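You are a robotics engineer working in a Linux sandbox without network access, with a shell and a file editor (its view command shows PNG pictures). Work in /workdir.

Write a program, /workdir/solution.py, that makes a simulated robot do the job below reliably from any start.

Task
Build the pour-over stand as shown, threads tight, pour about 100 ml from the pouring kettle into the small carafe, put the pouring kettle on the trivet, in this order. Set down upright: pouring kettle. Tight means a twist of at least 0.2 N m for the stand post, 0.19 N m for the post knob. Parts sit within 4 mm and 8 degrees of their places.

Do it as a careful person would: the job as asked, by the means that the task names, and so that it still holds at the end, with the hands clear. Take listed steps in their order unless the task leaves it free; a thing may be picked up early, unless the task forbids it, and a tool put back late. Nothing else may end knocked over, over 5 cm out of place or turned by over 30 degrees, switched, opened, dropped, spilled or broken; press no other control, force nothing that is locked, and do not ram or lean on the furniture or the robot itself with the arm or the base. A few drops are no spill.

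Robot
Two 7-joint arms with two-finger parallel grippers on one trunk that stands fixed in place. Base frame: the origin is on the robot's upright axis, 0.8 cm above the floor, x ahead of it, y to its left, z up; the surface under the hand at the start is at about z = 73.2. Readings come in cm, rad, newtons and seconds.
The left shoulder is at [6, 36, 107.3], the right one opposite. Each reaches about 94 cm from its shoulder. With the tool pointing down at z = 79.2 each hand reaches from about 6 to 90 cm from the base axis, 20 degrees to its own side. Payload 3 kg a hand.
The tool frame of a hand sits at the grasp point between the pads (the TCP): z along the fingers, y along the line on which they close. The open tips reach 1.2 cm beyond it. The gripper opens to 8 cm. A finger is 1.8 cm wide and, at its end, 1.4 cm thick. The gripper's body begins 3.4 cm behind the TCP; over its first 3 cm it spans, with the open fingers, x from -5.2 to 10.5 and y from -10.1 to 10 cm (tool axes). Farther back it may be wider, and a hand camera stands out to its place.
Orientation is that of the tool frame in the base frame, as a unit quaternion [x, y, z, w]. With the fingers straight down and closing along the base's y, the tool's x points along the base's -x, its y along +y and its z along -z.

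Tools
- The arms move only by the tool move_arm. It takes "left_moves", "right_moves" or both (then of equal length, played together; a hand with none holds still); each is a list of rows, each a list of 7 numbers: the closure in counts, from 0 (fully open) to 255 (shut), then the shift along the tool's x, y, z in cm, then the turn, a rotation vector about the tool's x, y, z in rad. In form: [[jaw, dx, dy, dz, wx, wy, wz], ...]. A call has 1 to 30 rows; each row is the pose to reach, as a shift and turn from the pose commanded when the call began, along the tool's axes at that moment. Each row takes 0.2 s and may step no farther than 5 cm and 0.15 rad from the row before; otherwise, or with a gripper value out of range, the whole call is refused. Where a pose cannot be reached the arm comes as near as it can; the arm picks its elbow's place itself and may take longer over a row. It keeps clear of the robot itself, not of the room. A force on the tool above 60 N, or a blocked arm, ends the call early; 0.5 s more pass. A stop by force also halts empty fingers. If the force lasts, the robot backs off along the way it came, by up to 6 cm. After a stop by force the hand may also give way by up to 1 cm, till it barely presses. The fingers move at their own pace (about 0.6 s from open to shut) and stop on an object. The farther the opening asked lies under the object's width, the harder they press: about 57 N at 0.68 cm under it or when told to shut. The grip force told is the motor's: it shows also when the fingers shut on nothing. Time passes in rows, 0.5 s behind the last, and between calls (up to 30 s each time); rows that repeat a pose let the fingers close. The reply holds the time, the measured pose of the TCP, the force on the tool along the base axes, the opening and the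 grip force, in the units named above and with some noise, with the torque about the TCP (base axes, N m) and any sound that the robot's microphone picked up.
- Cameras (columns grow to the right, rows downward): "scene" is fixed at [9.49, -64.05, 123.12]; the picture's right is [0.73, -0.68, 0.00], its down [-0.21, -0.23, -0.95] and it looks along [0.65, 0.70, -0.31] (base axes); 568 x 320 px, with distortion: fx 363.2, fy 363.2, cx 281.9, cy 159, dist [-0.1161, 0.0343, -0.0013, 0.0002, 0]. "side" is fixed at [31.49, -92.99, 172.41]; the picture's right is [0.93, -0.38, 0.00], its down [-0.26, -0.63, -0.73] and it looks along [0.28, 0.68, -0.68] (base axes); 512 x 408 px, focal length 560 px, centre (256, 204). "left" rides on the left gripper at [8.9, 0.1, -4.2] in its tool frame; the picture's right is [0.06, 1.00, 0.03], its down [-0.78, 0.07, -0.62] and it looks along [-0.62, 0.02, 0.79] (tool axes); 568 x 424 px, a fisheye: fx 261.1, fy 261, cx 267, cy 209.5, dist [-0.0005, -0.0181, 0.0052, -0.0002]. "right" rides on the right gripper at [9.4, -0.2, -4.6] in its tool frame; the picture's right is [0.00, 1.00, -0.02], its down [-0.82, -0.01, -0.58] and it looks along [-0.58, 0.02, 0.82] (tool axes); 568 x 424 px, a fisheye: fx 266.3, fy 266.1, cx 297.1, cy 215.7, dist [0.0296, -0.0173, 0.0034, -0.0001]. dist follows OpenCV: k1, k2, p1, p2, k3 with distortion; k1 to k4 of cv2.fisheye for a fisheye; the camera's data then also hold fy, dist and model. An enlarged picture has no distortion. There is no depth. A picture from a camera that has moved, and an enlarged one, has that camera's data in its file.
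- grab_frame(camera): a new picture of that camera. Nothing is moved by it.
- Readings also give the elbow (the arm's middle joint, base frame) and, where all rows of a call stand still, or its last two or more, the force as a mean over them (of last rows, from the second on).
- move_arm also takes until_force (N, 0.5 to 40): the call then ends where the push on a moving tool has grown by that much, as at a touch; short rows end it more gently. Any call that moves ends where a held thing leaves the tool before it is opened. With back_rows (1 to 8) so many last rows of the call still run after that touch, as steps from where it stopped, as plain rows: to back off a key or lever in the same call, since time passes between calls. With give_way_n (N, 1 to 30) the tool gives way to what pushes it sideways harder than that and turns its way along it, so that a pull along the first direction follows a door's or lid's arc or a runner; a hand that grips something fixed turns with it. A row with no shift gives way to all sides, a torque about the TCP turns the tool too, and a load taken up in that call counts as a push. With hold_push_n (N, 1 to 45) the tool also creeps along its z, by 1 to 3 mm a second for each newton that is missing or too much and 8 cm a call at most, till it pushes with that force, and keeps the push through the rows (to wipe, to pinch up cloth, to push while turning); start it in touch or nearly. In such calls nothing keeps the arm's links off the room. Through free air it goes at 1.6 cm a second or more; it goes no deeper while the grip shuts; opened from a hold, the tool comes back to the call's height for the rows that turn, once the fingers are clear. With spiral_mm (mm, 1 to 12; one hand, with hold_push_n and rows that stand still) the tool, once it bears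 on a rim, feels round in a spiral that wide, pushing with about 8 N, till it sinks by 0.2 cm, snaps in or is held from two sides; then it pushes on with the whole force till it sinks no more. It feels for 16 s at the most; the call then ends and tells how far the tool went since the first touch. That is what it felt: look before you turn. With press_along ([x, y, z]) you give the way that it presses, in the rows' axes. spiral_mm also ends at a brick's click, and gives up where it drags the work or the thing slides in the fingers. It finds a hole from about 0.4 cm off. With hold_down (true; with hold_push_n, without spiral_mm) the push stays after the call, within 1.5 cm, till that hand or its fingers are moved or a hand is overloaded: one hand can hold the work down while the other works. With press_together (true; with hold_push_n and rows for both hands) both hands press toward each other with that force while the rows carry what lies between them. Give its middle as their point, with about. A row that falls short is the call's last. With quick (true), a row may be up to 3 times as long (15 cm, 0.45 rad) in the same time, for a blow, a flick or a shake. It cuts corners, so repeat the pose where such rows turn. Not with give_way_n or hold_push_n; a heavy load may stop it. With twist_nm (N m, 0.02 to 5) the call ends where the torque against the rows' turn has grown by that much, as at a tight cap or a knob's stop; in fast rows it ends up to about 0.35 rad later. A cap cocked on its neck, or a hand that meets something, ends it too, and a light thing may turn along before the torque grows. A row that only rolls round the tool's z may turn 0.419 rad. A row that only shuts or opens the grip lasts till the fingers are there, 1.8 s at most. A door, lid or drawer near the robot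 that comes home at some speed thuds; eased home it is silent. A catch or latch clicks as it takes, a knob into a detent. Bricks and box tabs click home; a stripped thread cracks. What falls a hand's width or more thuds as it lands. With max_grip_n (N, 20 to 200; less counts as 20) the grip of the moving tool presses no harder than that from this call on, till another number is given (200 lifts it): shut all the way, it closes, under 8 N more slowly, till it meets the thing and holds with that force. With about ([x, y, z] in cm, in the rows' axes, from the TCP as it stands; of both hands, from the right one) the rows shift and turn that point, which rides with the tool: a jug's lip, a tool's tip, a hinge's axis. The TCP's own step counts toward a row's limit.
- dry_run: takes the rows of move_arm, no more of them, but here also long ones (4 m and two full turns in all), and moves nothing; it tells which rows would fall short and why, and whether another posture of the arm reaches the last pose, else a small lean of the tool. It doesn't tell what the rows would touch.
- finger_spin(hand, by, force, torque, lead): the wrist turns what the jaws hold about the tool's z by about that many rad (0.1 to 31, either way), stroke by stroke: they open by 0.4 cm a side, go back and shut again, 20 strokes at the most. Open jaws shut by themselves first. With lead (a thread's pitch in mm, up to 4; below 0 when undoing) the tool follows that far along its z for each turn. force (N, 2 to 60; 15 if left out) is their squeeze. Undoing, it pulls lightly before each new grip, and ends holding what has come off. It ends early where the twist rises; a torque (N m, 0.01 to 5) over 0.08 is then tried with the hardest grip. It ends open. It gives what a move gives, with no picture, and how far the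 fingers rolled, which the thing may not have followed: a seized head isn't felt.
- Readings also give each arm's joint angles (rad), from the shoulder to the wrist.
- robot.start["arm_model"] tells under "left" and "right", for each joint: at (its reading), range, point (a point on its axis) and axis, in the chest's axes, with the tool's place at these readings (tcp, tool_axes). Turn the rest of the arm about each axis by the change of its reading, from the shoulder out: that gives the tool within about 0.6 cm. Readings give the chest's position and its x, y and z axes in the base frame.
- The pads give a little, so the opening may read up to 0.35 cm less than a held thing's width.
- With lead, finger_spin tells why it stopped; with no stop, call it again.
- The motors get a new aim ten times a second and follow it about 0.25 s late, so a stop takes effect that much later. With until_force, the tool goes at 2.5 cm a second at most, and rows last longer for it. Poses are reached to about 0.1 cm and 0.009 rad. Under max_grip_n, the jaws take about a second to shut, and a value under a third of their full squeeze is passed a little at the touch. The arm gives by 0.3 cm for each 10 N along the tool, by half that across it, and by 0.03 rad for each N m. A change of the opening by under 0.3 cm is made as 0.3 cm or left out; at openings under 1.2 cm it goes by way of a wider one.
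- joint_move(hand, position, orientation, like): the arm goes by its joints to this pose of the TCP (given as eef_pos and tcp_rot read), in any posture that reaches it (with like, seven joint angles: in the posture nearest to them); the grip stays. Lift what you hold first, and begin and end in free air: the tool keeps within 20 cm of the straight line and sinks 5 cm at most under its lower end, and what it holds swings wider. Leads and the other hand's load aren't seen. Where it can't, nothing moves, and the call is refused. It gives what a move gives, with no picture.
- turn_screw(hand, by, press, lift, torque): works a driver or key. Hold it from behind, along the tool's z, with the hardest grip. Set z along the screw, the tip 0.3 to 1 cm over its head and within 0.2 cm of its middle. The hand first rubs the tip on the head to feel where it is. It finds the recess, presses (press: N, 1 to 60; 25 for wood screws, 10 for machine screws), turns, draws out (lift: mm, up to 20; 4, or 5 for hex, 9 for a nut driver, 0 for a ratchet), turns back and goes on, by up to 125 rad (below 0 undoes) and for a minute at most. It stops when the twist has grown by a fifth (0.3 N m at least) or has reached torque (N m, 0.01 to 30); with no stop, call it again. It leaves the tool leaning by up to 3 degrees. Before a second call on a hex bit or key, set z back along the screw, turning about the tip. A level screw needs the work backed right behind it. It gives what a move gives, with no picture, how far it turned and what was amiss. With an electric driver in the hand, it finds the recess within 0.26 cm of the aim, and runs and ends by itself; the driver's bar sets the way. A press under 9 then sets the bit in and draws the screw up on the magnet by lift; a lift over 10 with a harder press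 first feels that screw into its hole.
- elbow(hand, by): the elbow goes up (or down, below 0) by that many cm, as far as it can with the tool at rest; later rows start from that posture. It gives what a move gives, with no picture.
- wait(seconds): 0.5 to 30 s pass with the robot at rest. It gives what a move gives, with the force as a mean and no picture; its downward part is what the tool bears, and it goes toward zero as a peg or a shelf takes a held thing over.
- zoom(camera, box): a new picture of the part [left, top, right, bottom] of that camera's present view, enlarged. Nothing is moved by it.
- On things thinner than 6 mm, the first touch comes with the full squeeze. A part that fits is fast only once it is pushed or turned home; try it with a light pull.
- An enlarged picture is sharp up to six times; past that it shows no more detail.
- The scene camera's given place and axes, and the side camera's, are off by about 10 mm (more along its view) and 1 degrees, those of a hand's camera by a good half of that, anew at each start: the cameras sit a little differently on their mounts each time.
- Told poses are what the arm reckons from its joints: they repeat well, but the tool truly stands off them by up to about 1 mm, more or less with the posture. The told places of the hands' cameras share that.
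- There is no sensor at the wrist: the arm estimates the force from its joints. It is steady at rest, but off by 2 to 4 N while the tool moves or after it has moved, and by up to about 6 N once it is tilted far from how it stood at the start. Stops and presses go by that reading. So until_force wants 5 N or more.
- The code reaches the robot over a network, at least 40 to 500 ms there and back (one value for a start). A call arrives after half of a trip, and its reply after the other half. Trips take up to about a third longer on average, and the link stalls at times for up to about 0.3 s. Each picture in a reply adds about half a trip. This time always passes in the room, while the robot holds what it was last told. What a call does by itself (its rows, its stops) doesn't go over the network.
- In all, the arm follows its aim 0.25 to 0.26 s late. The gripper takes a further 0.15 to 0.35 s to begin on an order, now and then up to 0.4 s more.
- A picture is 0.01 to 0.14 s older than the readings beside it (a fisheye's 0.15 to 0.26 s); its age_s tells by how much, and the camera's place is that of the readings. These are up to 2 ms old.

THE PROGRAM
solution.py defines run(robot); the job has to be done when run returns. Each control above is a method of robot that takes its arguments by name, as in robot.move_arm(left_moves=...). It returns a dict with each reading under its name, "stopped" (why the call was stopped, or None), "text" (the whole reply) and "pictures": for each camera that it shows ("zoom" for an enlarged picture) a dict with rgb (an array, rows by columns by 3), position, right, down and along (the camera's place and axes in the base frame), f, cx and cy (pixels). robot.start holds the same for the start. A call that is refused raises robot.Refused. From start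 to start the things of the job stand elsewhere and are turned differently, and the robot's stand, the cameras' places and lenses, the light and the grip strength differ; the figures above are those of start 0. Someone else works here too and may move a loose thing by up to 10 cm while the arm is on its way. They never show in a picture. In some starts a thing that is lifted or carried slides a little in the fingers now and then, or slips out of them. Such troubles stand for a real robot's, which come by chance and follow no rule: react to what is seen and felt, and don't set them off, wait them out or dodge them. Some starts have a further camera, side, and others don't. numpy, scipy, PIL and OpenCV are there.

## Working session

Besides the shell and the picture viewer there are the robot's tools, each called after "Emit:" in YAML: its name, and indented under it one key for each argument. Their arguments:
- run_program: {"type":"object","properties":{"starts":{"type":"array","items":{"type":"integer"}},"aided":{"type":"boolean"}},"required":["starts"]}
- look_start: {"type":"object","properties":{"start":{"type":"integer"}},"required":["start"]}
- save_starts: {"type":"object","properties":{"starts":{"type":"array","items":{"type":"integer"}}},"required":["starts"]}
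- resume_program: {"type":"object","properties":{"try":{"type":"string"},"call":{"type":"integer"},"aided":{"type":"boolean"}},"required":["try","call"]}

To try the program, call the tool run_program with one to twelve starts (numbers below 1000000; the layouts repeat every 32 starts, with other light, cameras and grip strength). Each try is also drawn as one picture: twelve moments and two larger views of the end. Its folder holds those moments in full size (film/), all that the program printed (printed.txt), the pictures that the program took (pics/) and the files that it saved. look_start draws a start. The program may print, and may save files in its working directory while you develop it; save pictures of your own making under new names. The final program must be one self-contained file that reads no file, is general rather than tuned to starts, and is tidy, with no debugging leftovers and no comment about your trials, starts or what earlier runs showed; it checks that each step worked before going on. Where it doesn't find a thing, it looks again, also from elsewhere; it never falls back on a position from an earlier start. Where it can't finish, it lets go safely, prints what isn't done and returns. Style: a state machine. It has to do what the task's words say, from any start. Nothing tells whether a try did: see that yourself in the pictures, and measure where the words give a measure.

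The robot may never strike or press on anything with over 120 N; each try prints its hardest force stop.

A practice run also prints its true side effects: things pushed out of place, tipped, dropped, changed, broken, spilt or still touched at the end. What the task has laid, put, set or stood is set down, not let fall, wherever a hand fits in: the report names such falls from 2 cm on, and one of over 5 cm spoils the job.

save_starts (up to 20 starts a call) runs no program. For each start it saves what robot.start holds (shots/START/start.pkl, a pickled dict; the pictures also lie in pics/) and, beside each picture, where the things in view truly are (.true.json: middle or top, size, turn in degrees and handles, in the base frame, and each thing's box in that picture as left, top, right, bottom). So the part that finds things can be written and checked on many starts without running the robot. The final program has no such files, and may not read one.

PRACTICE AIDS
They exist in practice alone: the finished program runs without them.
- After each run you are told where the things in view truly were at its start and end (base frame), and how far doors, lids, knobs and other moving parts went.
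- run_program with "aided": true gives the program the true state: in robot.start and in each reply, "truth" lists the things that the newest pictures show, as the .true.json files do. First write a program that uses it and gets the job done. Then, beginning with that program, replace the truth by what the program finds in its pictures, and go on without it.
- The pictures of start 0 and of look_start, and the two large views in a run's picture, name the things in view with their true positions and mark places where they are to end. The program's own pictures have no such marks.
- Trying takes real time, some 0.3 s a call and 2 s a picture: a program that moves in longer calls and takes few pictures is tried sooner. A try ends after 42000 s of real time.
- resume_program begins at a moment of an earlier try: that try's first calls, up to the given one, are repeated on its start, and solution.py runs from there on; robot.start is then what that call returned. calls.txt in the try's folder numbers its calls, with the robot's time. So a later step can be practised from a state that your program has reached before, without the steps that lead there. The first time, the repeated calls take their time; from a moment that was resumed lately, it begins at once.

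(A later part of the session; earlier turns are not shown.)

Emit:
run_program:
  starts: [64,65,66,67,68,69,70,71,72,73,74,75]
  aided: true

```text
start 64: the program ran to its end; ended at 255 s after 184 calls; force stops 0; side effects: po post is still touched; picture: runs/052_start64/film.png
truly, at the start (base frame, cm): cork pad middle [62.5, 13.9, 73.9], turned -75.0 degrees; small carafe middle [70.0, 16.1, 79.3], turned -132.0 degrees; brass arm middle [59.6, -2.7, 74.2], turned 116.0 degrees; cone dripper middle [81.8, 12.9, 76.7], turned -177.0 degrees; stand post middle [62.5, 27.8, 74.6], turned -170.0 degrees; post knob middle [58.8, 20.1, 74.1], turned -63.0 degrees; pouring kettle middle [76.2, -31.9, 78.3], turned -170.0 degrees; trivet top [71.3, -19.2, 73.9], turned 174.0 degrees
truly, at the end (base frame, cm): cork pad middle [77.1, -4.8, 75.3], turned -28.0 degrees; small carafe middle [77.1, -4.7, 81.8], turned -144.0 degrees; brass arm middle [59.6, -2.7, 74.2], turned 116.0 degrees; cone dripper middle [81.8, 12.9, 76.7], turned -177.0 degrees; stand post middle [60.0, -38.0, 85.9], turned -60.0 degrees; post knob middle [58.8, 20.1, 74.1], turned -63.0 degrees; pouring kettle middle [76.2, -31.9, 78.3], turned -170.0 degrees; trivet top [71.3, -19.2, 73.9], turned 174.0 degrees; sample box right front ear middle [62.4, -49.8, 73.3], turned to -0.0 degrees (shut 90.0, open 0.0); sample box inner wall middle [73.1, -43.5, 73.3], turned to -0.0 degrees (shut 90.0, open 0.0); sample box wall top middle [73.1, -46.5, 73.3], turned to -0.0 degrees (shut 90.0, open 0.0); sample box front wall middle [73.2, -49.5, 73.3], turned to -0.0 degrees (shut 90.0, open 0.0); sample box right side middle [62.6, -60.0, 73.3], turned to -0.0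 degrees (shut 90.0, open 0.0); trivet middle [71.3, -19.2, 73.6], turned -96.0 degrees; sample box middle [73.4, -59.8, 73.3], turned -179.0 degrees; sample box left front ear middle [84.0, -49.3, 73.3], turned to -0.0 degrees (shut 90.0, open 0.0)
truly, parts that move: sample box inner wall turns from 90 (shut) to 0 (open) degrees: -0 at the start, -0 to -0 on the way, -0 at the end; sample box wall top turns from 90 (shut) to 0 (open) degrees: -0 at the start, -0 to -0 on the way, -0 at the end; sample box front wall turns from 90 (shut) to 0 (open) degrees: -0 at the start, -0 to -0 on the way, -0 at the end; sample box left front ear turns from 90 (shut) to 0 (open) degrees: -0 at the start, -0 to -0 on the way, -0 at the end; sample box right front ear turns from 90 (shut) to 0 (open) degrees: -0 at the start, -0 to -0 on the way, -0 at the end; sample box right side turns from 90 (shut) to 0 (open) degrees: -0 at the start, -0 to -0 on the way, -0 at the end
Trouble in AIM: the knob has been moved
Trouble in AIM: the knob has been moved
Trouble in AIM: the knob has been moved
Trouble in AIM: the knob has been moved
Trouble in AIM: the knob has been moved
Trouble in AIM: the knob has been moved
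poured 0 cpu 34

start 65: the program ran to its end; ended at 799 s after 499 calls; force stops 0; side effects: none; picture: runs/052_start65/film.png
truly, at the start (base frame, cm): cork pad middle [66.8, 25.3, 73.9], turned -93.0 degrees; small carafe middle [73.5, 40.3, 79.4], turned -32.0 degrees; brass arm middle [67.0, 9.7, 74.2], turned -76.0 degrees; cone dripper middle [89.3, 29.6, 76.8], turned -49.0 degrees; stand post middle [72.3, 32.6, 74.7], turned 141.0 degrees; post knob middle [60.7, 35.6, 74.2], turned 170.0 degrees; pouring kettle middle [79.8, -18.2, 78.4], turned -162.0 degrees; trivet top [71.8, -7.5, 74.0], turned -155.0 degrees; trivet middle [71.8, -7.5, 73.6], turned -65.0 degrees
truly, at the end (base frame, cm): cork pad middle [83.3, 8.8, 75.3], turned -111.0 degrees; small carafe middle [83.3, 8.9, 81.9], turned -142.0 degrees; brass arm middle [80.7, 11.8, 90.7], turned -47.0 degrees; cone dripper middle [83.3, 9.0, 92.1], turned -52.0 degrees; stand post middle [77.0, 15.7, 84.0], turned -105.0 degrees; post knob middle [77.0, 15.7, 92.7], turned 161.0 degrees; pouring kettle middle [72.3, -7.1, 79.2], turned -135.0 degrees; trivet top [71.8, -7.5, 74.0], turned -155.0 degrees
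truly, parts that move: sample box inner wall turns from 90 (shut) to 0 (open) degrees: -0 at the start, -0 to -0 on the way, -0 at the end; sample box wall top turns from 90 (shut) to 0 (open) degrees: -0 at the start, -0 to -0 on the way, -0 at the end; sample box front wall turns from 90 (shut) to 0 (open) degrees: -0 at the start, -0 to -0 on the way, -0 at the end; sample box right front ear turns from 90 (shut) to 0 (open) degrees: -0 at the start, -0 to -0 on the way, -0 at the end; sample box left front ear turns from 90 (shut) to 0 (open) degrees: -0 at the start, -0 to -0 on the way, -0 at the end; sample box right side turns from 90 (shut) to 0 (open) degrees: -0 at the start, -0 to -0 on the way, -0 at the end
poured 102 cpu 55

start 66: the program ran to its end; ended at 973 s after 548 calls; force stops 0; side effects: none; picture: runs/052_start66/film.png
truly, at the start (base frame, cm): cork pad middle [81.1, 22.1, 75.1], turned 99.0 degrees; small carafe middle [71.6, 21.5, 80.6], turned -105.0 degrees; brass arm middle [60.2, 0.7, 75.4], turned -90.0 degrees; cone dripper middle [81.3, 12.2, 78.0], turned 119.0 degrees; stand post middle [62.4, 26.3, 75.8], turned -12.0 degrees; post knob middle [58.4, 12.8, 75.4], turned -38.0 degrees; pouring kettle middle [81.5, -25.2, 79.5], turned 174.0 degrees; trivet top [61.4, -20.0, 75.1], turned -160.0 degrees; trivet middle [61.4, -20.0, 74.8], turned -70.0 degrees
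truly, at the end (base frame, cm): cork pad middle [70.8, -7.7, 76.5], turned 108.0 degrees; small carafe middle [71.0, -7.7, 83.1], turned -114.0 degrees; brass arm middle [71.7, -3.9, 91.9], turned -98.0 degrees; cone dripper middle [71.1, -7.8, 93.3], turned 124.0 degrees; stand post middle [72.4, 1.5, 85.2], turned -17.0 degrees; post knob middle [72.4, 1.5, 93.9], turned -37.0 degrees; pouring kettle middle [62.0, -19.5, 80.3], turned -149.0 degrees; trivet top [61.4, -20.0, 75.1], turned -160.0 degrees
truly, parts that move: sample box inner wall turns from 90 (shut) to 0 (open) degrees: -0 at the start, -0 to -0 on the way, -0 at the end; sample box wall top turns from 90 (shut) to 0 (open) degrees: -0 at the start, -0 to -0 on the way, -0 at the end; sample box right front ear turns from 90 (shut) to 0 (open) degrees: -0 at the start, -0 to -0 on the way, -0 at the end; sample box front wall turns from 90 (shut) to 0 (open) degrees: -0 at the start, -0 to -0 on the way, -0 at the end; sample box left front ear turns from 90 (shut) to 0 (open) degrees: -0 at the start, -0 to -0 on the way, -0 at the end; sample box right side turns from 90 (shut) to 0 (open) degrees: -0 at the start, -0 to -0 on the way, -0 at the end; sample box right back ear turns from 90 (shut) to 0 (open) degrees: 0 at the start, 0 to 0 on the way, 0 at the end; sample box right lid wing turns from 90 (shut) to 0 (open) degrees: 0 at the start, 0 to 0 on the way, 0 at the end
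poured 98 cpu 73

start 67: the program ran to its end; ended at 881 s after 536 calls; force stops 0; side effects: none; picture: runs/052_start67/film.png
truly, at the start (base frame, cm): cork pad middle [64.7, 41.9, 75.6], turned 124.0 degrees; small carafe middle [67.3, 27.8, 81.0], turned 48.0 degrees; brass arm middle [61.8, 12.7, 75.9], turned -87.0 degrees; cone dripper middle [74.9, 44.2, 78.4], turned -90.0 degrees; stand post middle [52.2, 42.1, 76.2], turned 61.0 degrees; post knob middle [54.9, 34.0, 75.8], turned -155.0 degrees; pouring kettle middle [79.1, -12.0, 80.0], turned 114.0 degrees; trivet top [63.7, -2.0, 75.6], turned -179.0 degrees
truly, at the end (base frame, cm): cork pad middle [74.5, 11.5, 77.0], turned 75.0 degrees; small carafe middle [74.6, 11.5, 83.5], turned 28.0 degrees; brass arm middle [73.5, 15.2, 92.4], turned -81.0 degrees; cone dripper middle [74.1, 11.4, 93.7], turned -167.0 degrees; stand post middle [72.6, 20.6, 85.6], turned -71.0 degrees; post knob middle [72.6, 20.6, 94.3], turned 152.0 degrees; pouring kettle middle [64.3, -2.7, 80.8], turned 135.0 degrees; trivet top [63.7, -2.0, 75.6], turned -179.0 degrees
truly, parts that move: sample box inner wall turns from 90 (shut) to 0 (open) degrees: -0 at the start, -0 to -0 on the way, -0 at the end; sample box wall top turns from 90 (shut) to 0 (open) degrees: -0 at the start, -0 to -0 on the way, -0 at the end; sample box front wall turns from 90 (shut) to 0 (open) degrees: -0 at the start, -0 to -0 on the way, -0 at the end; sample box left front ear turns from 90 (shut) to 0 (open) degrees: -0 at the start, -0 to -0 on the way, -0 at the end; sample box right front ear turns from 90 (shut) to 0 (open) degrees: -0 at the start, -0 to -0 on the way, -0 at the end
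poured 102 cpu 67

start 68: the program ran to its end; ended at 933 s after 570 calls; force stops 0; side effects: none; picture: runs/052_start68/film.png
truly, at the start (base frame, cm): cork pad middle [67.6, 12.4, 75.4], turned -108.0 degrees; small carafe middle [70.7, 28.1, 80.9], turned 95.0 degrees; brass arm middle [62.8, -1.1, 75.7], turned -106.0 degrees; cone dripper middle [84.6, 13.7, 78.3], turned -122.0 degrees; stand post middle [75.3, 14.8, 76.1], turned -38.0 degrees; post knob middle [82.7, 25.7, 75.7], turned -4.0 degrees; pouring kettle middle [72.4, -28.9, 79.8], turned -35.0 degrees; trivet top [62.1, -15.0, 75.4], turned -178.0 degrees; trivet middle [62.1, -15.0, 75.1], turned -88.0 degrees
truly, at the end (base frame, cm): cork pad middle [76.4, -5.1, 76.8], turned -146.0 degrees; small carafe middle [76.4, -5.2, 83.4], turned -36.0 degrees; brass arm middle [77.0, -1.2, 92.2], turned -102.0 degrees; cone dripper middle [76.2, -4.9, 93.6], turned -103.0 degrees; stand post middle [78.2, 4.1, 85.5], turned -55.0 degrees; post knob middle [78.2, 4.0, 94.2], turned -108.0 degrees; pouring kettle middle [61.5, -14.7, 80.6], turned -16.0 degrees; trivet top [62.1, -15.0, 75.4], turned -178.0 degrees
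truly, parts that move: sample box inner wall turns from 90 (shut) to 0 (open) degrees: -0 at the start, -0 to -0 on the way, -0 at the end; sample box wall top turns from 90 (shut) to 0 (open) degrees: -0 at the start, -0 to -0 on the way, -0 at the end; sample box left front ear turns from 90 (shut) to 0 (open) degrees: -0 at the start, -0 to -0 on the way, -0 at the end; sample box front wall turns from 90 (shut) to 0 (open) degrees: -0 at the start, -0 to -0 on the way, -0 at the end; sample box right front ear turns from 90 (shut) to 0 (open) degrees: -0 at the start, -0 to -0 on the way, -0 at the end; sample box left side turns from 90 (shut) to 0 (open) degrees: -0 at the start, -0 to -0 on the way, -0 at the end; sample box right side turns from 90 (shut) to 0 (open) degrees: -0 at the start, -0 to -0 on the way, -0 at the end
Trouble in PICK: the carafe has been moved
poured 104 cpu 72

start 69: the program ran to its end; ended at 1122 s after 560 calls; force stops 0; side effects: none; picture: runs/052_start69/film.png
truly, at the start (base frame, cm): cork pad middle [59.7, 18.9, 74.9], turned -106.0 degrees; small carafe middle [61.8, 36.4, 80.3], turned -125.0 degrees; brass arm middle [56.7, 7.6, 75.2], turned -70.0 degrees; cone dripper middle [70.3, 22.7, 77.8], turned 102.0 degrees; stand post middle [84.3, 22.6, 75.6], turned 54.0 degrees; post knob middle [59.0, 26.8, 75.1], turned 11.0 degrees; pouring kettle middle [65.4, -24.3, 79.3], turned 9.0 degrees; trivet top [60.0, -9.5, 74.9], turned 167.0 degrees; trivet middle [60.0, -9.5, 74.6], turned -103.0 degrees
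truly, at the end (base frame, cm): cork pad middle [68.4, 1.6, 76.3], turned -153.0 degrees; small carafe middle [68.4, 1.6, 82.8], turned 108.0 degrees; brass arm middle [69.9, 5.3, 91.7], turned -110.0 degrees; cone dripper middle [68.5, 1.6, 93.1], turned 110.0 degrees; stand post middle [71.7, 10.4, 85.0], turned -168.0 degrees; post knob middle [71.7, 10.4, 93.6], turned -3.0 degrees; pouring kettle middle [59.4, -9.5, 80.1], turned 0.0 degrees; trivet top [60.0, -9.5, 74.9], turned 167.0 degrees
truly, parts that move: sample box inner wall turns from 90 (shut) to 0 (open) degrees: -0 at the start, -0 to -0 on the way, -0 at the end; sample box wall top turns from 90 (shut) to 0 (open) degrees: -0 at the start, -0 to -0 on the way, -0 at the end; sample box front wall turns from 90 (shut) to 0 (open) degrees: -0 at the start, -0 to -0 on the way, -0 at the end; sample box left front ear turns from 90 (shut) to 0 (open) degrees: -0 at the start, -0 to -0 on the way, -0 at the end; sample box right front ear turns from 90 (shut) to 0 (open) degrees: -0 at the start, -0 to -0 on the way, -0 at the end; sample box left side turns from 90 (shut) to 0 (open) degrees: -0 at the start, -0 to -0 on the way, -0 at the end; sample box right side turns from 90 (shut) to 0 (open) degrees: -0 at the start, -0 to -0 on the way, -0 at the end; sample box back wall turns from 90 (shut) to 0 (open) degrees: -0 at the start, -0 to -0 on the way, -0 at the end
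Trouble in SCREW: the base is not where it was
Trouble in RECOVER: the left hand did not arrive: out of reach
poured 102 cpu 66

start 70: the program ran to its end; ended at 890 s after 545 calls; force stops 0; side effects: none; picture: runs/052_start70/film.png
truly, at the start (base frame, cm): cork pad middle [63.3, 16.2, 74.2], turned 178.0 degrees; small carafe middle [84.6, 28.1, 79.6], turned 121.0 degrees; brass arm middle [63.9, 2.7, 74.5], turned -95.0 degrees; cone dripper middle [85.0, 15.5, 77.0], turned -131.0 degrees; stand post middle [73.3, 28.0, 74.9], turned 27.0 degrees; post knob middle [70.3, 12.2, 74.4], turned 2.0 degrees; pouring kettle middle [76.1, -29.2, 78.6], turned -6.0 degrees; trivet top [63.6, -15.4, 74.2], turned -170.0 degrees; trivet middle [63.6, -15.4, 73.9], turned -80.0 degrees
truly, at the end (base frame, cm): cork pad middle [76.8, -3.9, 75.6], turned 165.0 degrees; small carafe middle [76.8, -3.9, 82.1], turned 42.0 degrees; brass arm middle [77.0, 0.1, 91.0], turned -94.0 degrees; cone dripper middle [76.7, -3.8, 92.3], turned -121.0 degrees; stand post middle [77.4, 5.4, 84.2], turned 160.0 degrees; post knob middle [77.4, 5.4, 92.9], turned 0.0 degrees; pouring kettle middle [63.2, -15.3, 79.4], turned -17.0 degrees; trivet top [63.6, -15.4, 74.2], turned -170.0 degrees
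truly, parts that move: sample box inner wall turns from 90 (shut) to 0 (open) degrees: -0 at the start, -0 to -0 on the way, -0 at the end; sample box wall top turns from 90 (shut) to 0 (open) degrees: -0 at the start, -0 to -0 on the way, -0 at the end; sample box front wall turns from 90 (shut) to 0 (open) degrees: -0 at the start, -0 to -0 on the way, -0 at the end; sample box left front ear turns from 90 (shut) to 0 (open) degrees: -0 at the start, -0 to -0 on the way, -0 at the end; sample box right front ear turns from 90 (shut) to 0 (open) degrees: -0 at the start, -0 to -0 on the way, -0 at the end; sample box left side turns from 90 (shut) to 0 (open) degrees: -0 at the start, -0 to -0 on the way, -0 at the end
Trouble in AIM: the right hand did not arrive: stopped in row 7 (right hand): the held thing left the tool; the commanded pose is now the measured one
poured 100 cpu 60

start 71: the program ran to its end; ended at 680 s after 387 calls; force stops 0; side effects: po nut is still touched; picture: runs/052_start71/film.png
truly, at the start (base frame, cm): cork pad middle [52.7, 18.4, 75.3], turned -60.0 degrees; small carafe middle [59.6, 27.1, 80.8], turned 109.0 degrees; brass arm middle [57.6, 5.7, 75.6], turned -65.0 degrees; cone dripper middle [72.7, 29.4, 78.2], turned -89.0 degrees; stand post middle [69.3, 36.7, 75.9], turned -129.0 degrees; post knob middle [67.1, 18.3, 75.6], turned 158.0 degrees; pouring kettle middle [69.1, -24.8, 79.8], turned 7.0 degrees; trivet top [63.6, -10.5, 75.4], turned -167.0 degrees
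truly, at the end (base frame, cm): cork pad middle [73.1, 2.8, 76.7], turned -102.0 degrees; small carafe middle [73.2, 2.9, 83.3], turned 94.0 degrees; brass arm middle [71.1, 6.1, 91.9], turned -62.0 degrees; cone dripper middle [56.8, 23.7, 78.2], turned 32.0 degrees; stand post middle [68.5, 10.8, 85.4], turned -173.0 degrees; post knob middle [57.7, 0.6, 75.9], turned 7.0 degrees; pouring kettle middle [69.1, -24.8, 79.8], turned 7.0 degrees; trivet top [63.6, -10.5, 75.4], turned -167.0 degrees; trivet middle [63.6, -10.5, 75.0], turned -77.0 degrees; stand base middle [71.5, 5.6, 76.1], turned -60.0 degrees; sample box inner wall middle [77.6, -35.1, 74.8], turned to -0.0 degrees (shut 90.0, open 0.0); pour-over stand leaflet middle [100.4, 9.3, 87.9], turned -80.0 degrees; sample box wall top middle [78.2, -38.0, 74.8], turned to -0.0 degrees (shut 90.0, open 0.0); sample box right front ear middle [68.1, -43.0, 74.8], turned to -0.0 degrees (shut 90.0, open 0.0)
truly, parts that move: sample box inner wall turns from 90 (shut) to 0 (open) degrees: -0 at the start, -0 to -0 on the way, -0 at the end; sample box wall top turns from 90 (shut) to 0 (open) degrees: -0 at the start, -0 to -0 on the way, -0 at the end; sample box front wall turns from 90 (shut) to 0 (open) degrees: -0 at the start, -0 to -0 on the way, -0 at the end; sample box left front ear turns from 90 (shut) to 0 (open) degrees: -0 at the start, -0 to -0 on the way, -0 at the end; sample box right front ear turns from 90 (shut) to 0 (open) degrees: -0 at the start, -0 to -0 on the way, -0 at the end; sample box right side turns from 90 (shut) to 0 (open) degrees: -0 at the start, -0 to -0 on the way, -0 at the end
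Trouble in LIFT: the brass arm sags in the fingers
Trouble in LIFT: the brass arm sags in the fingers
Trouble in LIFT: the brass arm sags in the fingers
Trouble in AIM: the brass arm has turned in the fingers
Trouble in AIM: the brass arm has turned in the fingers
Trouble in SEAT: the knob did not come to rest in its place
poured 0 cpu 73

start 72: the program ran to its end; ended at 500 s after 302 calls; force stops 0; side effects: po arm is still touched; picture: runs/052_start72/film.png
truly, at the start (base frame, cm): cork pad middle [63.4, -7.0, 74.0], turned -89.0 degrees; small carafe middle [67.0, 5.2, 79.5], turned -16.0 degrees; brass arm middle [58.6, -17.2, 74.3], turned -96.0 degrees; cone dripper middle [85.3, -9.9, 76.9], turned -164.0 degrees; stand post middle [72.1, -9.5, 74.7], turned 28.0 degrees; post knob middle [61.5, 1.0, 74.3], turned -115.0 degrees; pouring kettle middle [58.5, -51.6, 78.4], turned 9.0 degrees; trivet top [56.0, -34.2, 74.0], turned 147.0 degrees
truly, at the end (base frame, cm): cork pad middle [71.2, -27.9, 75.4], turned -95.0 degrees; small carafe middle [71.3, -27.9, 82.0], turned -20.0 degrees; brass arm middle [73.8, -24.6, 95.8], turned -126.0 degrees; cone dripper middle [85.3, -9.9, 76.9], turned -164.0 degrees; stand post middle [76.7, -20.4, 84.1], turned 120.0 degrees; post knob middle [61.5, 1.0, 74.3], turned -115.0 degrees; pouring kettle middle [58.5, -51.6, 78.4], turned 9.0 degrees; trivet top [56.0, -34.2, 74.0], turned 147.0 degrees; stand base middle [73.1, -25.2, 74.8], turned -127.0 degrees; pour-over stand leaflet middle [102.8, -23.7, 86.6], turned -112.0 degrees; trivet middle [56.0, -34.2, 73.7], turned -123.0 degrees
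truly, parts that move: sample box inner wall turns from 90 (shut) to 0 (open) degrees: -0 at the start, -0 to -0 on the way, -0 at the end; sample box wall top turns from 90 (shut) to 0 (open) degrees: -0 at the start, -0 to -0 on the way, -0 at the end; sample box left front ear turns from 90 (shut) to 0 (open) degrees: -0 at the start, -0 to -0 on the way, -0 at the end; sample box front wall turns from 90 (shut) to 0 (open) degrees: -0 at the start, -0 to -0 on the way, -0 at the end
Trouble in LIFT: the brass arm sags in the fingers
Trouble in PICK: the brass arm is not where it was
Trouble in LIFT: the brass arm sags in the fingers
Trouble in LIFT: the right hand did not arrive: stopped in row 6 (right hand): the held thing left the tool; the commanded pose is now the measured one
Trouble in AIM: the brass arm has turned in the fingers
Trouble in CARRY: no way was found to set the brass arm down
poured 0 cpu 57

start 73: the program ran to its end; ended at 1032 s after 510 calls; force stops 0; side effects: none; picture: runs/052_start73/film.png
truly, at the start (base frame, cm): cork pad middle [60.9, -3.4, 75.6], turned -94.0 degrees; small carafe middle [71.5, 6.7, 81.1], turned 127.0 degrees; brass arm middle [57.9, -15.1, 75.9], turned -98.0 degrees; cone dripper middle [87.2, -0.7, 78.5], turned 92.0 degrees; stand post middle [67.4, -2.2, 76.4], turned -33.0 degrees; post knob middle [59.4, 9.4, 75.9], turned -79.0 degrees; pouring kettle middle [73.1, -45.7, 80.1], turned 112.0 degrees; trivet top [58.0, -33.1, 75.7], turned -178.0 degrees; trivet middle [58.0, -33.1, 75.3], turned -88.0 degrees
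truly, at the end (base frame, cm): cork pad middle [71.4, -23.9, 77.0], turned -135.0 degrees; small carafe middle [71.4, -23.9, 83.6], turned 85.0 degrees; brass arm middle [73.2, -20.3, 92.4], turned -117.0 degrees; cone dripper middle [71.4, -23.7, 93.8], turned 95.0 degrees; stand post middle [75.6, -15.5, 85.7], turned -56.0 degrees; post knob middle [75.6, -15.5, 94.4], turned -126.0 degrees; pouring kettle middle [58.5, -32.6, 80.9], turned -136.0 degrees; trivet top [58.0, -33.1, 75.7], turned -178.0 degrees
truly, parts that move: sample box inner wall turns from 90 (shut) to 0 (open) degrees: -0 at the start, -0 to -0 on the way, -0 at the end; sample box wall top turns from 90 (shut) to 0 (open) degrees: -0 at the start, -0 to -0 on the way, -0 at the end; sample box left front ear turns from 90 (shut) to 0 (open) degrees: -0 at the start, -0 to -0 on the way, -0 at the end; sample box front wall turns from 90 (shut) to 0 (open) degrees: -0 at the start, -0 to -0 on the way, -0 at the end; sample box right front ear turns from 90 (shut) to 0 (open) degrees: -0 at the start, -0 to -0 on the way, -0 at the end; sample box right side turns from 90 (shut) to 0 (open) degrees: -0 at the start, -0 to -0 on the way, -0 at the end
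poured 98 cpu 59

start 74: the program ran to its end; ended at 861 s after 512 calls; force stops 0; side effects: none; picture: runs/052_start74/film.png
truly, at the start (base frame, cm): cork pad middle [54.7, 26.9, 74.7], turned -76.0 degrees; small carafe middle [76.6, 37.3, 80.2], turned -38.0 degrees; brass arm middle [58.3, 14.7, 75.0], turned -75.0 degrees; cone dripper middle [71.3, 48.0, 77.6], turned -47.0 degrees; stand post middle [51.6, 42.5, 75.4], turned 131.0 degrees; post knob middle [69.7, 35.9, 75.0], turned -145.0 degrees; pouring kettle middle [72.8, -8.3, 79.1], turned -158.0 degrees; trivet top [64.6, 0.1, 74.8], turned -168.0 degrees; trivet middle [64.6, 0.1, 74.4], turned -78.0 degrees
truly, at the end (base frame, cm): cork pad middle [74.5, 15.1, 76.1], turned -129.0 degrees; small carafe middle [74.6, 15.1, 82.7], turned -61.0 degrees; brass arm middle [73.2, 18.6, 91.5], turned -69.0 degrees; cone dripper middle [74.5, 15.0, 92.9], turned -117.0 degrees; stand post middle [71.2, 23.7, 84.8], turned -144.0 degrees; post knob middle [71.2, 23.7, 93.5], turned 171.0 degrees; pouring kettle middle [64.7, 0.9, 79.9], turned -134.0 degrees; trivet top [64.6, 0.1, 74.8], turned -168.0 degrees
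truly, parts that move: sample box inner wall turns from 90 (shut) to 0 (open) degrees: -0 at the start, -0 to -0 on the way, -0 at the end; sample box wall top turns from 90 (shut) to 0 (open) degrees: -0 at the start, -0 to -0 on the way, -0 at the end; sample box front wall turns from 90 (shut) to 0 (open) degrees: -0 at the start, -0 to -0 on the way, -0 at the end; sample box left front ear turns from 90 (shut) to 0 (open) degrees: -0 at the start, -0 to -0 on the way, -0 at the end; sample box right front ear turns from 90 (shut) to 0 (open) degrees: -0 at the start, -0 to -0 on the way, -0 at the end; sample box right side turns from 90 (shut) to 0 (open) degrees: -0 at the start, -0 to -0 on the way, -0 at the end
poured 100 cpu 69

start 75: the program ran to its end; ended at 1046 s after 542 calls; force stops 0; side effects: none; picture: runs/052_start75/film.png
truly, at the start (base frame, cm): cork pad middle [61.7, 36.0, 74.9], turned -94.0 degrees; small carafe middle [70.4, 48.7, 80.4], turned 112.0 degrees; brass arm middle [53.3, 37.4, 75.2], turned 113.0 degrees; cone dripper middle [72.5, 34.4, 77.8], turned -75.0 degrees; stand post middle [59.0, 48.2, 75.4], turned -34.0 degrees; post knob middle [82.3, 21.4, 75.1], turned -123.0 degrees; pouring kettle middle [71.3, -10.7, 79.3], turned -168.0 degrees; trivet top [62.1, 1.5, 74.9], turned 171.0 degrees
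truly, at the end (base frame, cm): cork pad middle [71.4, 14.4, 76.3], turned -72.0 degrees; small carafe middle [71.3, 14.5, 82.8], turned 64.0 degrees; brass arm middle [70.9, 18.4, 91.7], turned -82.0 degrees; cone dripper middle [71.4, 14.6, 93.1], turned -54.0 degrees; stand post middle [70.1, 23.7, 85.0], turned 74.0 degrees; post knob middle [70.1, 23.7, 93.7], turned -99.0 degrees; pouring kettle middle [62.5, 1.9, 80.1], turned -134.0 degrees; trivet top [62.1, 1.5, 74.9], turned 171.0 degrees
truly, parts that move: sample box inner wall turns from 90 (shut) to 0 (open) degrees: -0 at the start, -0 to -0 on the way, -0 at the end; sample box wall top turns from 90 (shut) to 0 (open) degrees: -0 at the start, -0 to -0 on the way, -0 at the end; sample box front wall turns from 90 (shut) to 0 (open) degrees: -0 at the start, -0 to -0 on the way, -0 at the end; sample box left front ear turns from 90 (shut) to 0 (open) degrees: -0 at the start, -0 to -0 on the way, -0 at the end; sample box right front ear turns from 90 (shut) to 0 (open) degrees: -0 at the start, -0 to -0 on the way, -0 at the end; sample box right side turns from 90 (shut) to 0 (open) degrees: -0 at the start, -0 to -0 on the way, -0 at the end; sample box right back ear turns from 90 (shut) to 0 (open) degrees: 0 at the start, 0 to 0 on the way, 0 at the end
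Trouble in PLAN: no way was found to take the post
poured 101 cpu 61
```

```bash
cd /workdir; grep -n "knob\|Trouble\|^AIM\|^SEARCH" runs/052_start64/log.txt | cut -c1-170 | head -40; echo; grep -n "brass arm\|Trouble" runs/052_start71/log.txt | grep -v "^.*around" | cut -c1-170 | head -70
```

```text
13:    search p15 knob merit=[1.47 0.46]
14:SEARCH ['cork pad'] left  call 36 t 36.5 cpu 13 cost 0.9
22:AIM ['cork pad'] right  call 50 t 73.4 cpu 16 cost 0.8
42:AIM ['carafe'] right  call 76 t 107.1 cpu 19 cost 0.8
67:AIM ['post'] right via call 107 t 170.8 cpu 27 cost 0.9
70:    around p43 knob like=0.6
71:Trouble in AIM: the knob has been moved
73:SEARCH ['post'] right via call 109 t 170.8 cpu 27 cost 0.9
74:    search p45 knob merit=[1.49 0.37]
75:SEARCH ['post'] right via call 117 t 180.8 cpu 28 cost 0.8
79:AIM ['post'] right via call 122 t 187.3 cpu 28 cost 0.9
82:    around p48 knob like=0.68
83:Trouble in AIM: the knob has been moved
85:SEARCH ['post'] right via call 124 t 187.3 cpu 28 cost 0.9
86:    search p50 knob merit=[1.48 0.45 0.41]
87:SEARCH ['post'] right via call 132 t 197.3 cpu 29 cost 0.8
91:AIM ['post'] right via call 137 t 204.0 cpu 29 cost 0.9
94:    around p53 knob like=0.65
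95:Trouble in AIM: the knob has been moved
97:SEARCH ['post'] right via call 139 t 204.0 cpu 30 cost 0.9
98:    search p55 knob merit=[1.5  0.48 0.31]
99:SEARCH ['post'] right via call 147 t 213.9 cpu 30 cost 0.8
103:AIM ['post'] right via call 152 t 220.4 cpu 31 cost 0.9
106:    around p58 knob like=0.62
107:Trouble in AIM: the knob has been moved
109:SEARCH ['post'] right via call 154 t 220.4 cpu 31 cost 0.9
110:    search p60 knob merit=[1.47 0.41 0.41]
111:SEARCH ['post'] right via call 162 t 231.7 cpu 32 cost 0.8
115:AIM ['post'] right via call 167 t 236.9 cpu 32 cost 0.9
118:    around p63 knob like=0.64
119:Trouble in AIM: the knob has been moved
121:SEARCH ['post'] right via call 169 t 236.9 cpu 32 cost 0.9
122:    search p65 knob merit=[1.49 0.47 0.27]
123:SEARCH ['post'] right via call 177 t 248.3 cpu 33 cost 0.8
127:AIM ['post'] right via call 182 t 254.8 cpu 33 cost 0.9
130:    around p68 knob like=0.64
131:Trouble in AIM: the knob has been moved

9:    search p15 brass arm merit=[1.46 0.93 0.89]
151:PLAN ['brass arm'] left  call 242 t 424.3 cpu 45 cost 0.8
152:PICK ['brass arm'] right  call 242 t 424.3 cpu 45 cost 2.7
153:    measure p80 brass arm by=[-0.04  0.08  0.  ] like=1.47 err=[ 0.04  0.01 -0.07]
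154:    measure p81 brass arm by=[0.01 0.   0.  ] like=1.44 err=[ 0.05  0.02 -0.07]
155:LIFT ['brass arm'] right  call 255 t 448.8 cpu 47 cost 2.7
156:    hold p82 brass arm by=[ 0.04 -0.    0.12] rot=[ 0.   -6.32 -0.17] like=1.32 err=[-0.01  0.06 -0.02]
157:Trouble in LIFT: the brass arm sags in the fingers
158:RECOVER ['brass arm'] right  call 258 t 455.4 cpu 47 cost 2.7
159:SEARCH ['brass arm'] right  call 260 t 460.2 cpu 47 cost 2.7
160:    search p84 brass arm merit=[1.51 0.87 0.82]
161:SEARCH ['brass arm'] right  call 272 t 481.4 cpu 51 cost 0.8
162:PLAN ['brass arm'] right  call 272 t 481.4 cpu 51 cost 0.8
163:PICK ['brass arm'] right  call 272 t 481.4 cpu 51 cost 2.7
164:    measure p86 brass arm by=[0.03 0.06 0.  ] like=1.46 err=[ 0.04  0.06 -0.07]
165:    measure p87 brass arm by=[ 0.   -0.02  0.  ] like=1.44 err=[ 0.05  0.04 -0.07]
166:LIFT ['brass arm'] right  call 284 t 505.8 cpu 53 cost 2.7
167:    hold p88 brass arm by=[ 0.04 -0.    0.04] rot=[ 0.   -5.67  0.29] like=1.36 err=[-0.04 -0.02 -0.09]
168:Trouble in LIFT: the brass arm sags in the fingers
169:RECOVER ['brass arm'] right  call 287 t 512.5 cpu 53 cost 2.7
170:SEARCH ['brass arm'] right  call 289 t 517.2 cpu 53 cost 2.7
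171:    search p90 brass arm merit=[1.51 0.88 0.81]
172:SEARCH ['brass arm'] right  call 300 t 533.9 cpu 57 cost 0.8
173:PLAN ['brass arm'] right  call 300 t 533.9 cpu 57 cost 0.8
174:PICK ['brass arm'] left  call 300 t 533.9 cpu 58 cost 3.0
175:    measure p92 brass arm by=[ 0.02  0.08 -0.  ] like=1.49 err=[ 0.05 -0.01 -0.07]
176:    measure p93 brass arm by=[ 0.01 -0.06 -0.  ] like=1.42 err=[ 0.06 -0.08 -0.07]
177:LIFT ['brass arm'] left  call 310 t 553.8 cpu 58 cost 3.0
178:    hold p95 brass arm by=[-0.8  -0.01  0.41] rot=[-0.04 19.68  0.34] like=1.26 err=[ 0.09 -0.33 -0.63]
179:Trouble in LIFT: the brass arm sags in the fingers
180:RECOVER ['brass arm'] left  call 314 t 563.0 cpu 61 cost 3.0
181:SEARCH ['brass arm'] left  call 316 t 567.4 cpu 61 cost 3.0
182:    search p97 brass arm merit=[1.5  0.94 0.79]
183:SEARCH ['brass arm'] left  call 325 t 578.8 cpu 64 cost 0.8
184:PLAN ['brass arm'] left  call 325 t 578.8 cpu 64 cost 0.8
185:PICK ['brass arm'] left  call 325 t 578.8 cpu 65 cost 2.9
186:    measure p99 brass arm by=[-0.08  0.01 -0.  ] like=1.4 err=[-0.05 -0.07 -0.07]
187:    measure p100 brass arm by=[ 0.02  0.01 -0.  ] like=1.4 err=[-0.03 -0.07 -0.07]
188:LIFT ['brass arm'] left  call 335 t 599.4 cpu 66 cost 2.9
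189:    hold p101 brass arm by=[-0.02  0.   -0.07] rot=[-0.08  8.1   0.4 ] like=1.18 err=[-0.13  0.05 -0.04]
190:CARRY ['brass arm'] left  call 337 t 601.9 cpu 66 cost 2.9
191:AIM ['brass arm'] left  call 341 t 608.5 cpu 67 cost 0.8
192:    hold p102 brass arm by=[-0.03  0.   -0.15] rot=[ 0.07 13.89 -0.36] like=1.16 err=[-0.19  0.16  0.03]
193:Trouble in AIM: the brass arm has turned in the fingers
194:RECOVER ['brass arm'] left  call 342 t 608.5 cpu 67 cost 0.8
195:SEARCH ['brass arm'] left  call 342 t 608.5 cpu 67 cost 0.8
196:PLAN ['brass arm'] left  call 342 t 608.5 cpu 67 cost 0.8
197:    hold p103 brass arm by=[-0.01  0.   -0.02] rot=[ 0.01  0.11 -0.02] like=1.28 err=[-0.18  0.15  0.04]
198:CARRY ['brass arm'] left  call 343 t 608.5 cpu 67 cost 0.8
199:AIM ['brass arm'] left  call 346 t 612.9 cpu 67 cost 0.8
200:    hold p104 brass arm by=[-0.01  0.   -0.02] rot=[-0.02  6.91  0.07] like=1.25 err=[-0.19  0.2   0.01]
201:Trouble in AIM: the brass arm has turned in the fingers
202:RECOVER ['brass arm'] left  call 347 t 612.9 cpu 67 cost 0.8
203:SEARCH ['brass arm'] left  call 347 t 612.9 cpu 67 cost 0.8
204:PLAN ['brass arm'] left  call 347 t 612.9 cpu 67 cost 0.8
205:    hold p105 brass arm by=[-0.01  0.   -0.  ] rot=[0.02 0.1  0.06] like=1.36 err=[-0.19  0.2   0.01]
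206:CARRY ['brass arm'] left  call 348 t 612.9 cpu 68 cost 0.8
207:AIM ['brass arm'] left  call 350 t 615.9 cpu 68 cost 0.8
208:    hold p106 brass arm by=[-0.01  0.   -0.  ] rot=[ 0.    0.16 -0.12] like=1.35 err=[-0.25  0.2   0.02]
211:    hold p109 brass arm by=[-0.01  0.    0.  ] rot=[ 0.02  0.07 -0.  ] like=1.39 err=[-0.19  0.21  0.04]
213:SEAT ['brass arm'] left  call 355 t 619.6 cpu 68 cost 0.8
214:    hold p110 brass arm by=[-0.01  0.    0.01] rot=[-0.    0.68  0.02] like=1.39 err=[-0.18  0.23 -0.  ]
218:RELEASE ['brass arm'] left  call 358 t 632.4 cpu 68 cost 0.8
219:CHECK ['brass arm'] left  call 360 t 637.0 cpu 69 cost 0.8
221:    check p111 brass arm off=[-0.05  0.05 -0.01] rot=[ 0.95  2.71 -1.04] like=1.47 err=[ 0.03 -0.15 -0.04]
236:Trouble in SEAT: the knob did not come to rest in its place
```

```bash
cd /workdir && sed -n 1,260p src/d_vision.py
```

```text
from c_things import *


# ---------------------------------------------------------------- pictures

OPPONENT = np.array([[1 / 3, 1 / 3, 1 / 3], [1, -1, 0], [0.5, 0.5, -1]], np.float32)


def camera_pose(shot):
    return frame(shot["position"], shot["along"], shot["right"])


def through_lens(shot, points):
    """Pixels of points given in the camera's frame."""
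    flat = points[..., :2] / np.maximum(points[..., 2:], 1e-3)
    if shot.get("model") == "fisheye":
        radius = norm(points[..., :2]) + 1e-9
        angle = np.arctan2(radius, points[..., 2])
        flat = points[..., :2] * (angle * np.polyval([*shot["dist"][::-1], 1], angle ** 2) / radius)[..., None]
    return flat * [shot["f"], shot.get("fy", shot["f"])] + [shot["cx"], shot["cy"]]


def read(image, pixels):
    flat = np.resize(pixels.astype(np.float32), (pixels.size // 2048 + 1, 1024, 2))
    values = cv2.remap(image, np.clip(flat, -9, 9000), None, cv2.INTER_LINEAR, borderMode=cv2.BORDER_REPLICATE)
    return values.reshape(-1, image.shape[2])[:pixels.size // 2].reshape(pixels.shape[:-1] + image.shape[2:])


def ramp(value, zero, one):
    return np.clip((value - zero) / (one - zero), 0, 1)


class Camera:
    """A hand's camera: where it is said to sit on the tool, and where it does sit."""

    def __init__(self, shot, tool):
        self.shot = shot
        self.told = self.mount = inverse(tool) @ camera_pose(shot)

    def box(self, tool, points):
        """The square part of the view that holds the points, or None if they are out of view."""
        pixels = through_lens(self.shot, apply(inverse(tool @ self.mount), points))
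        size = self.shot["rgb"].shape[1::-1]
        low, high = np.clip(pixels.min(0), 0, size), np.clip(pixels.max(0), 0, size)
        return [int(v) for v in (*low, *high)] if min(high - low) > 8 else None


class Picture:
    def __init__(self, shot, camera, gap):
        self.shot, self.camera, self.gap, self.made = shot, camera, gap, {}
        self.tool, self.table_colour = camera_pose(shot) @ inverse(camera.told), None

    @property
    def eye(self):
        return place(self.tool @ self.camera.mount)

    def project(self, points):
        return through_lens(self.shot, apply(inverse(self.tool @ self.camera.mount), points))

    def pixel(self, points):
        """The size of a pixel at these points."""
        local = apply(inverse(self.tool @ self.camera.mount), points)
        far = norm(local) if self.shot.get("model") else np.maximum(local[..., 2], 0.6 * norm(local))
        return np.median(far) / self.shot["f"]

    def holds(self, points):
        pixels = self.project(points)
        return np.all((pixels > 2) & (pixels < np.array(self.shot["rgb"].shape[1::-1]) - 3), -1)

    def shows(self, points):
        """Which points lie in the picture and not behind the hand's own body or fingers."""
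        eye = place(self.camera.mount)
        ray = apply(inverse(self.tool), points) - eye
        seen = self.holds(points) & (unit(ray) @ self.camera.mount[:3, 2] > 0.52)
        for x in (1.05, 0, -1.05):
            share = (x - eye[0]) / np.minimum(ray[..., 0], -1e-6)
            out, z = abs(eye[1] + ray[..., 1] * share) - self.gap / 2, eye[2] + ray[..., 2] * share
            finger = (out > ramp(z, -0.8, -1.0) - 0.12) & (out < 1.4 + 1.1 * ramp(z, -0.4, -2.1))
            seen &= (share > 1) | (z > 1.3) | ((z > -3.0) & ~finger)
        return seen

    def colours(self, blur):
        """Lightness, redness and yellowness on a log scale, blurred by about that many pixels."""
        key = "colours", round(2 * np.log2(max(blur, 0.7)))
        if key not in self.made:
            logs = np.log(self.shot["rgb"].astype(np.float32) + 20) @ OPPONENT.T
            self.made[key] = cv2.GaussianBlur(logs, (0, 0), 2 ** (key[1] / 2))
        return self.made[key]

    def edge_field(self, width):
        """The way that edges run, as a vector of the doubled angle, spread over about that many pixels."""
        key = "edges", round(2 * np.log2(max(width, 1)))
        if key not in self.made:
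            width = 2 ** (key[1] / 2)
            dy, dx = np.gradient(self.colours(width / 4), axis=(0, 1))
            tensor = np.stack([(dx * dx - dy * dy).sum(-1), (2 * dx * dy).sum(-1), (dx * dx + dy * dy).sum(-1)], -1)
            tensor = cv2.GaussianBlur(tensor / np.sqrt(tensor[..., 2:] + 1e-6), (0, 0), width / 1.6)
            self.made[key] = tensor[..., :2] / (tensor[..., 2:] + 0.04 / width)
        return self.made[key]

    def edginess(self, points, tangents, slack):
        """From -1 to 1, how much the picture has edges along the tangents within the slack (cm) of the points."""
        pixels = self.project(points)
        run = unit(self.project(points + 0.1 * tangents) - pixels)
        field = read(self.edge_field(slack / self.pixel(points)), pixels)
        return field[..., 0] * (run[..., 1] ** 2 - run[..., 0] ** 2) - 2 * field[..., 1] * run[..., 0] * run[..., 1]

    def match(self, points, tangents, reach):
        """For contour points: the way across, how far that way the best edge lies, and how clear it is."""
        across = unit(np.cross(points - self.eye, tangents))
        along = unit(np.cross(across, points - self.eye))
        pixel = self.pixel(points)
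        reach = max(reach, 2.5 * pixel)
        step = reach / 7
        offsets = np.arange(-9, 10) * step
        blur = max(0.7, 0.5 * step / pixel)
        strips = points + along * np.array([-2, 0, 2])[:, None, None, None] * blur * pixel + across * offsets[:, None, None]
        colours = read(self.colours(blur), self.project(strips))
        jump = norm(np.gradient(colours.mean(0), axis=0)) * 2.5 * blur * pixel / step
        drift = norm(colours[2] - colours[0]) * 0.6
        clarity = jump ** 2 / (jump ** 2 + 6 * drift ** 2 + 0.035 ** 2)
        peak = (jump[1:-1] > jump[:-2]) & (jump[1:-1] >= jump[2:])
        merit = (clarity * np.sqrt(jump) * np.exp(-(offsets[:, None] / reach) ** 2))[1:-1] * peak
        best, each = merit.argmax(0) + 1, np.arange(len(points))
        before, top, after = (jump[best + k, each] for k in (-1, 0, 1))
        offset = offsets[best] + step * np.clip(0.5 * (after - before) / (2 * top - before - after + 1e-9), -0.5, 0.5)
        return across, offset, clarity[best, each] * peak.any(0)

    def gauge(self, spots):
        """Notes how the table looks, from spots of which a good part are bare. Tones are judged against that."""
        colours = read(self.colours(1), self.project(spots[self.shows(spots)]))
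        if len(colours) < 20:
            colours = self.colours(1).reshape(-1, 3)
        self.table_colour = np.median(colours[colours[:, 2] >= np.median(colours[:, 2])], 0)

    def tones(self, points):
        """From 0 to 1, how much the colour at each point is of each tone."""
        light, red, yellow = np.moveaxis(read(self.colours(0.12 / self.pixel(points)), self.project(points)), -1, 0)
        table = self.table_colour
        light, pale = light - table[0], ramp(yellow / table[2], 0.8, 0.55)
        return np.stack([0 * light, ramp(light, 0.0, -0.25) * pale, ramp(light, -0.25, 0.1) * pale,
                         ramp(light, -0.05, -0.3) * ramp(red - table[1], -0.05, 0.05) * ramp(yellow / table[2], 0.25, 0.45),
                         ramp(light, -0.7, -0.4) * (1 - pale), ramp(red, 0.02, -0.1),
                         ramp(yellow / table[2], 0.97, 0.85) * ramp(light, -0.6, -0.35) * ramp(light, 0.35, 0.2)], -1)


# ---------------------------------------------------------------- fitting shapes to pictures

def in_sight(picture, points, covers):
    seen = picture.shows(points)
    for shape, at in covers:
        back = inverse(at)
        seen[seen] = ~shape.hides(apply(back, points[seen] + 0.7 * unit(picture.eye - points[seen])), apply(back, picture.eye))
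    return seen


def sight_edges(picture, shape, at, reach, covers):
    """The shape's contour points in sight, with the way across, the offset and clarity of their edges, and weights."""
    points, tangents, weight = shape.contour(apply(inverse(at), picture.eye))
    points, tangents = apply(at, points), tangents @ at[:3, :3].T
    weight = weight * norm(np.cross(unit(points - picture.eye), tangents))
    seen = in_sight(picture, points, covers)
    if seen.sum() < 8:
        return None
    return points[seen], *picture.match(points[seen], tangents[seen], reach), weight[seen]


def levers(points, across, axes):
    """How a small shift and turn in the given frame moves the points across their edges."""
    points, across = apply(inverse(axes), points), across @ axes[:3, :3]
    return np.concatenate([across, np.cross(points, across)], -1)


def nudge(change):
    return pose(change[:3]) @ turn(*change[3:])


def robust_solve(rows, spread_of, so_far):
    """The change that best explains the (levers, offsets, weights, tolerance) rows, within the given spreads."""
    lever, offset, weight, tolerance = (np.concatenate(v) for v in zip(*rows))
    stiffness, change = 1 / np.maximum(spread_of, 1e-5) ** 2, np.zeros(len(so_far))
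    for widen in (2, 1.5, 1, 1, 1):
        trust = weight / (1 + ((offset - lever @ change) / (widen * tolerance)) ** 2) ** 2
        change = np.linalg.solve(lever.T @ (lever * trust[:, None]) + np.diag(stiffness),
                                 lever.T @ (trust * offset) - stiffness * so_far)
    return change


def fit(shape, at, pictures, freedom, covers=(), axes=None, reaches=(0.8, 0.4, 0.2, 0.12)):
    """The pose near the given one whose contours best meet the pictures' edges; freedom is its spread in the axes."""
    axes, moved = pose(apply(at, shape.middle)) if axes is None else axes, np.zeros(6)
    relative = inverse(axes) @ at
    for reach in reaches:
        rows = []
        for picture in pictures:
            if edges := sight_edges(picture, shape, axes @ relative, reach, covers):
                points, across, offset, clarity, weight = edges
                pixel = picture.pixel(points)
                rows.append((levers(points, across, axes), offset, weight * clarity / (0.1 + pixel) ** 2,
                             np.full(len(points), max(0.5 * reach, pixel))))
        if rows:
            change = robust_solve(rows, np.array(freedom), moved)
            axes, moved = axes @ nudge(change), moved + change
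    return axes @ relative


def likeliest(shape, poses, offsets, pictures, count):
    """Of the poses, each shifted by the best of the offsets, those whose contours meet the most edges."""
    scores = np.zeros((len(poses), len(offsets)))
    for score, at in zip(scores, poses):
        for picture in pictures:
            points, tangents, weight = shape.contour(apply(inverse(at), picture.eye))
            points, tangents = apply(at, points), tangents @ at[:3, :3].T
            seen = np.flatnonzero(picture.shows(points))[::len(points) // 200 + 1]
            if len(seen) > 8:
                score += picture.edginess(points[seen] + offsets[:, None], tangents[seen], 0.3) @ weight[seen] / weight[seen].sum()
    best = np.argsort(-scores.max(1))[:count]
    return pose(offsets[scores[best].argmax(1)]) @ poses[best]


def support(shape, at, pictures, covers=()):
    """The shares of the shape's contours and of its tones that the pictures bear out, or None if it is out of sight."""
    met, whole, toned = 0, 0, []
    for picture in pictures:
        if edges := sight_edges(picture, shape, at, 0.2, covers):
            points, _, offset, clarity, weight = edges
            met += weight @ (ramp(clarity, 0.15, 0.65) * ramp(abs(offset) - picture.pixel(points), 0.14, 0.04))
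            whole += weight.sum()
        if edges and picture.table_colour is not None:
            points, tones = shape.patches(apply(inverse(at), picture.eye))
            points = apply(at, points)
            seen = in_sight(picture, points, covers)
            if seen.any():
                toned.extend(picture.tones(points[seen])[np.arange(seen.sum()), tones[seen]])
    return (met / whole, np.mean(toned or 1)) if whole else None


def calibrate(finger_pictures, shape=None, at=None, pictures=()):
    """Sets the cameras' mounts by the look of their own fingers and of one thing, and gives that thing's pose."""
    cameras = list(dict.fromkeys(picture.camera for picture in finger_pictures))
    spreads = np.concatenate([[1, 1, 1, 0.02, 0.02, 0.02] * len(cameras), [3, 3, 3, 0, 0, 0.2]])

    def row(picture, points, across, offset, weight, tolerance, of_thing=0):
        lever, first = np.zeros((len(points), len(spreads))), 6 * cameras.index(picture.camera)
        lever[:, first:first + 6], lever[:, -6:] = -levers(points, across, picture.tool), of_thing
        return lever, offset, weight, np.full(len(points), tolerance)

    for reach in (0.2, 0.15, 0.1, 0.07, 0.07):
        rows = []
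        for picture in finger_pictures:
            points, tangents, _ = finger_wire(picture.gap).edges
            points, tangents = apply(picture.tool, points), tangents @ picture.tool[:3, :3].T
            across, offset, clarity = picture.match(points, tangents, reach)
            rows.append(row(picture, points, across, offset, clarity * picture.holds(points) / 0.03 ** 2, 0.5 * reach))
        for picture in pictures:
            if edges := sight_edges(picture, shape, at, 4 * reach, ()):
                points, across, offset, clarity, weight = edges
                rows.append(row(picture, points, across, offset, weight * clarity / 0.3 ** 2, 2 * reach,
                                levers(points, across, at)))
        change = robust_solve(rows, spreads, 0 * spreads).reshape(-1, 6)
```

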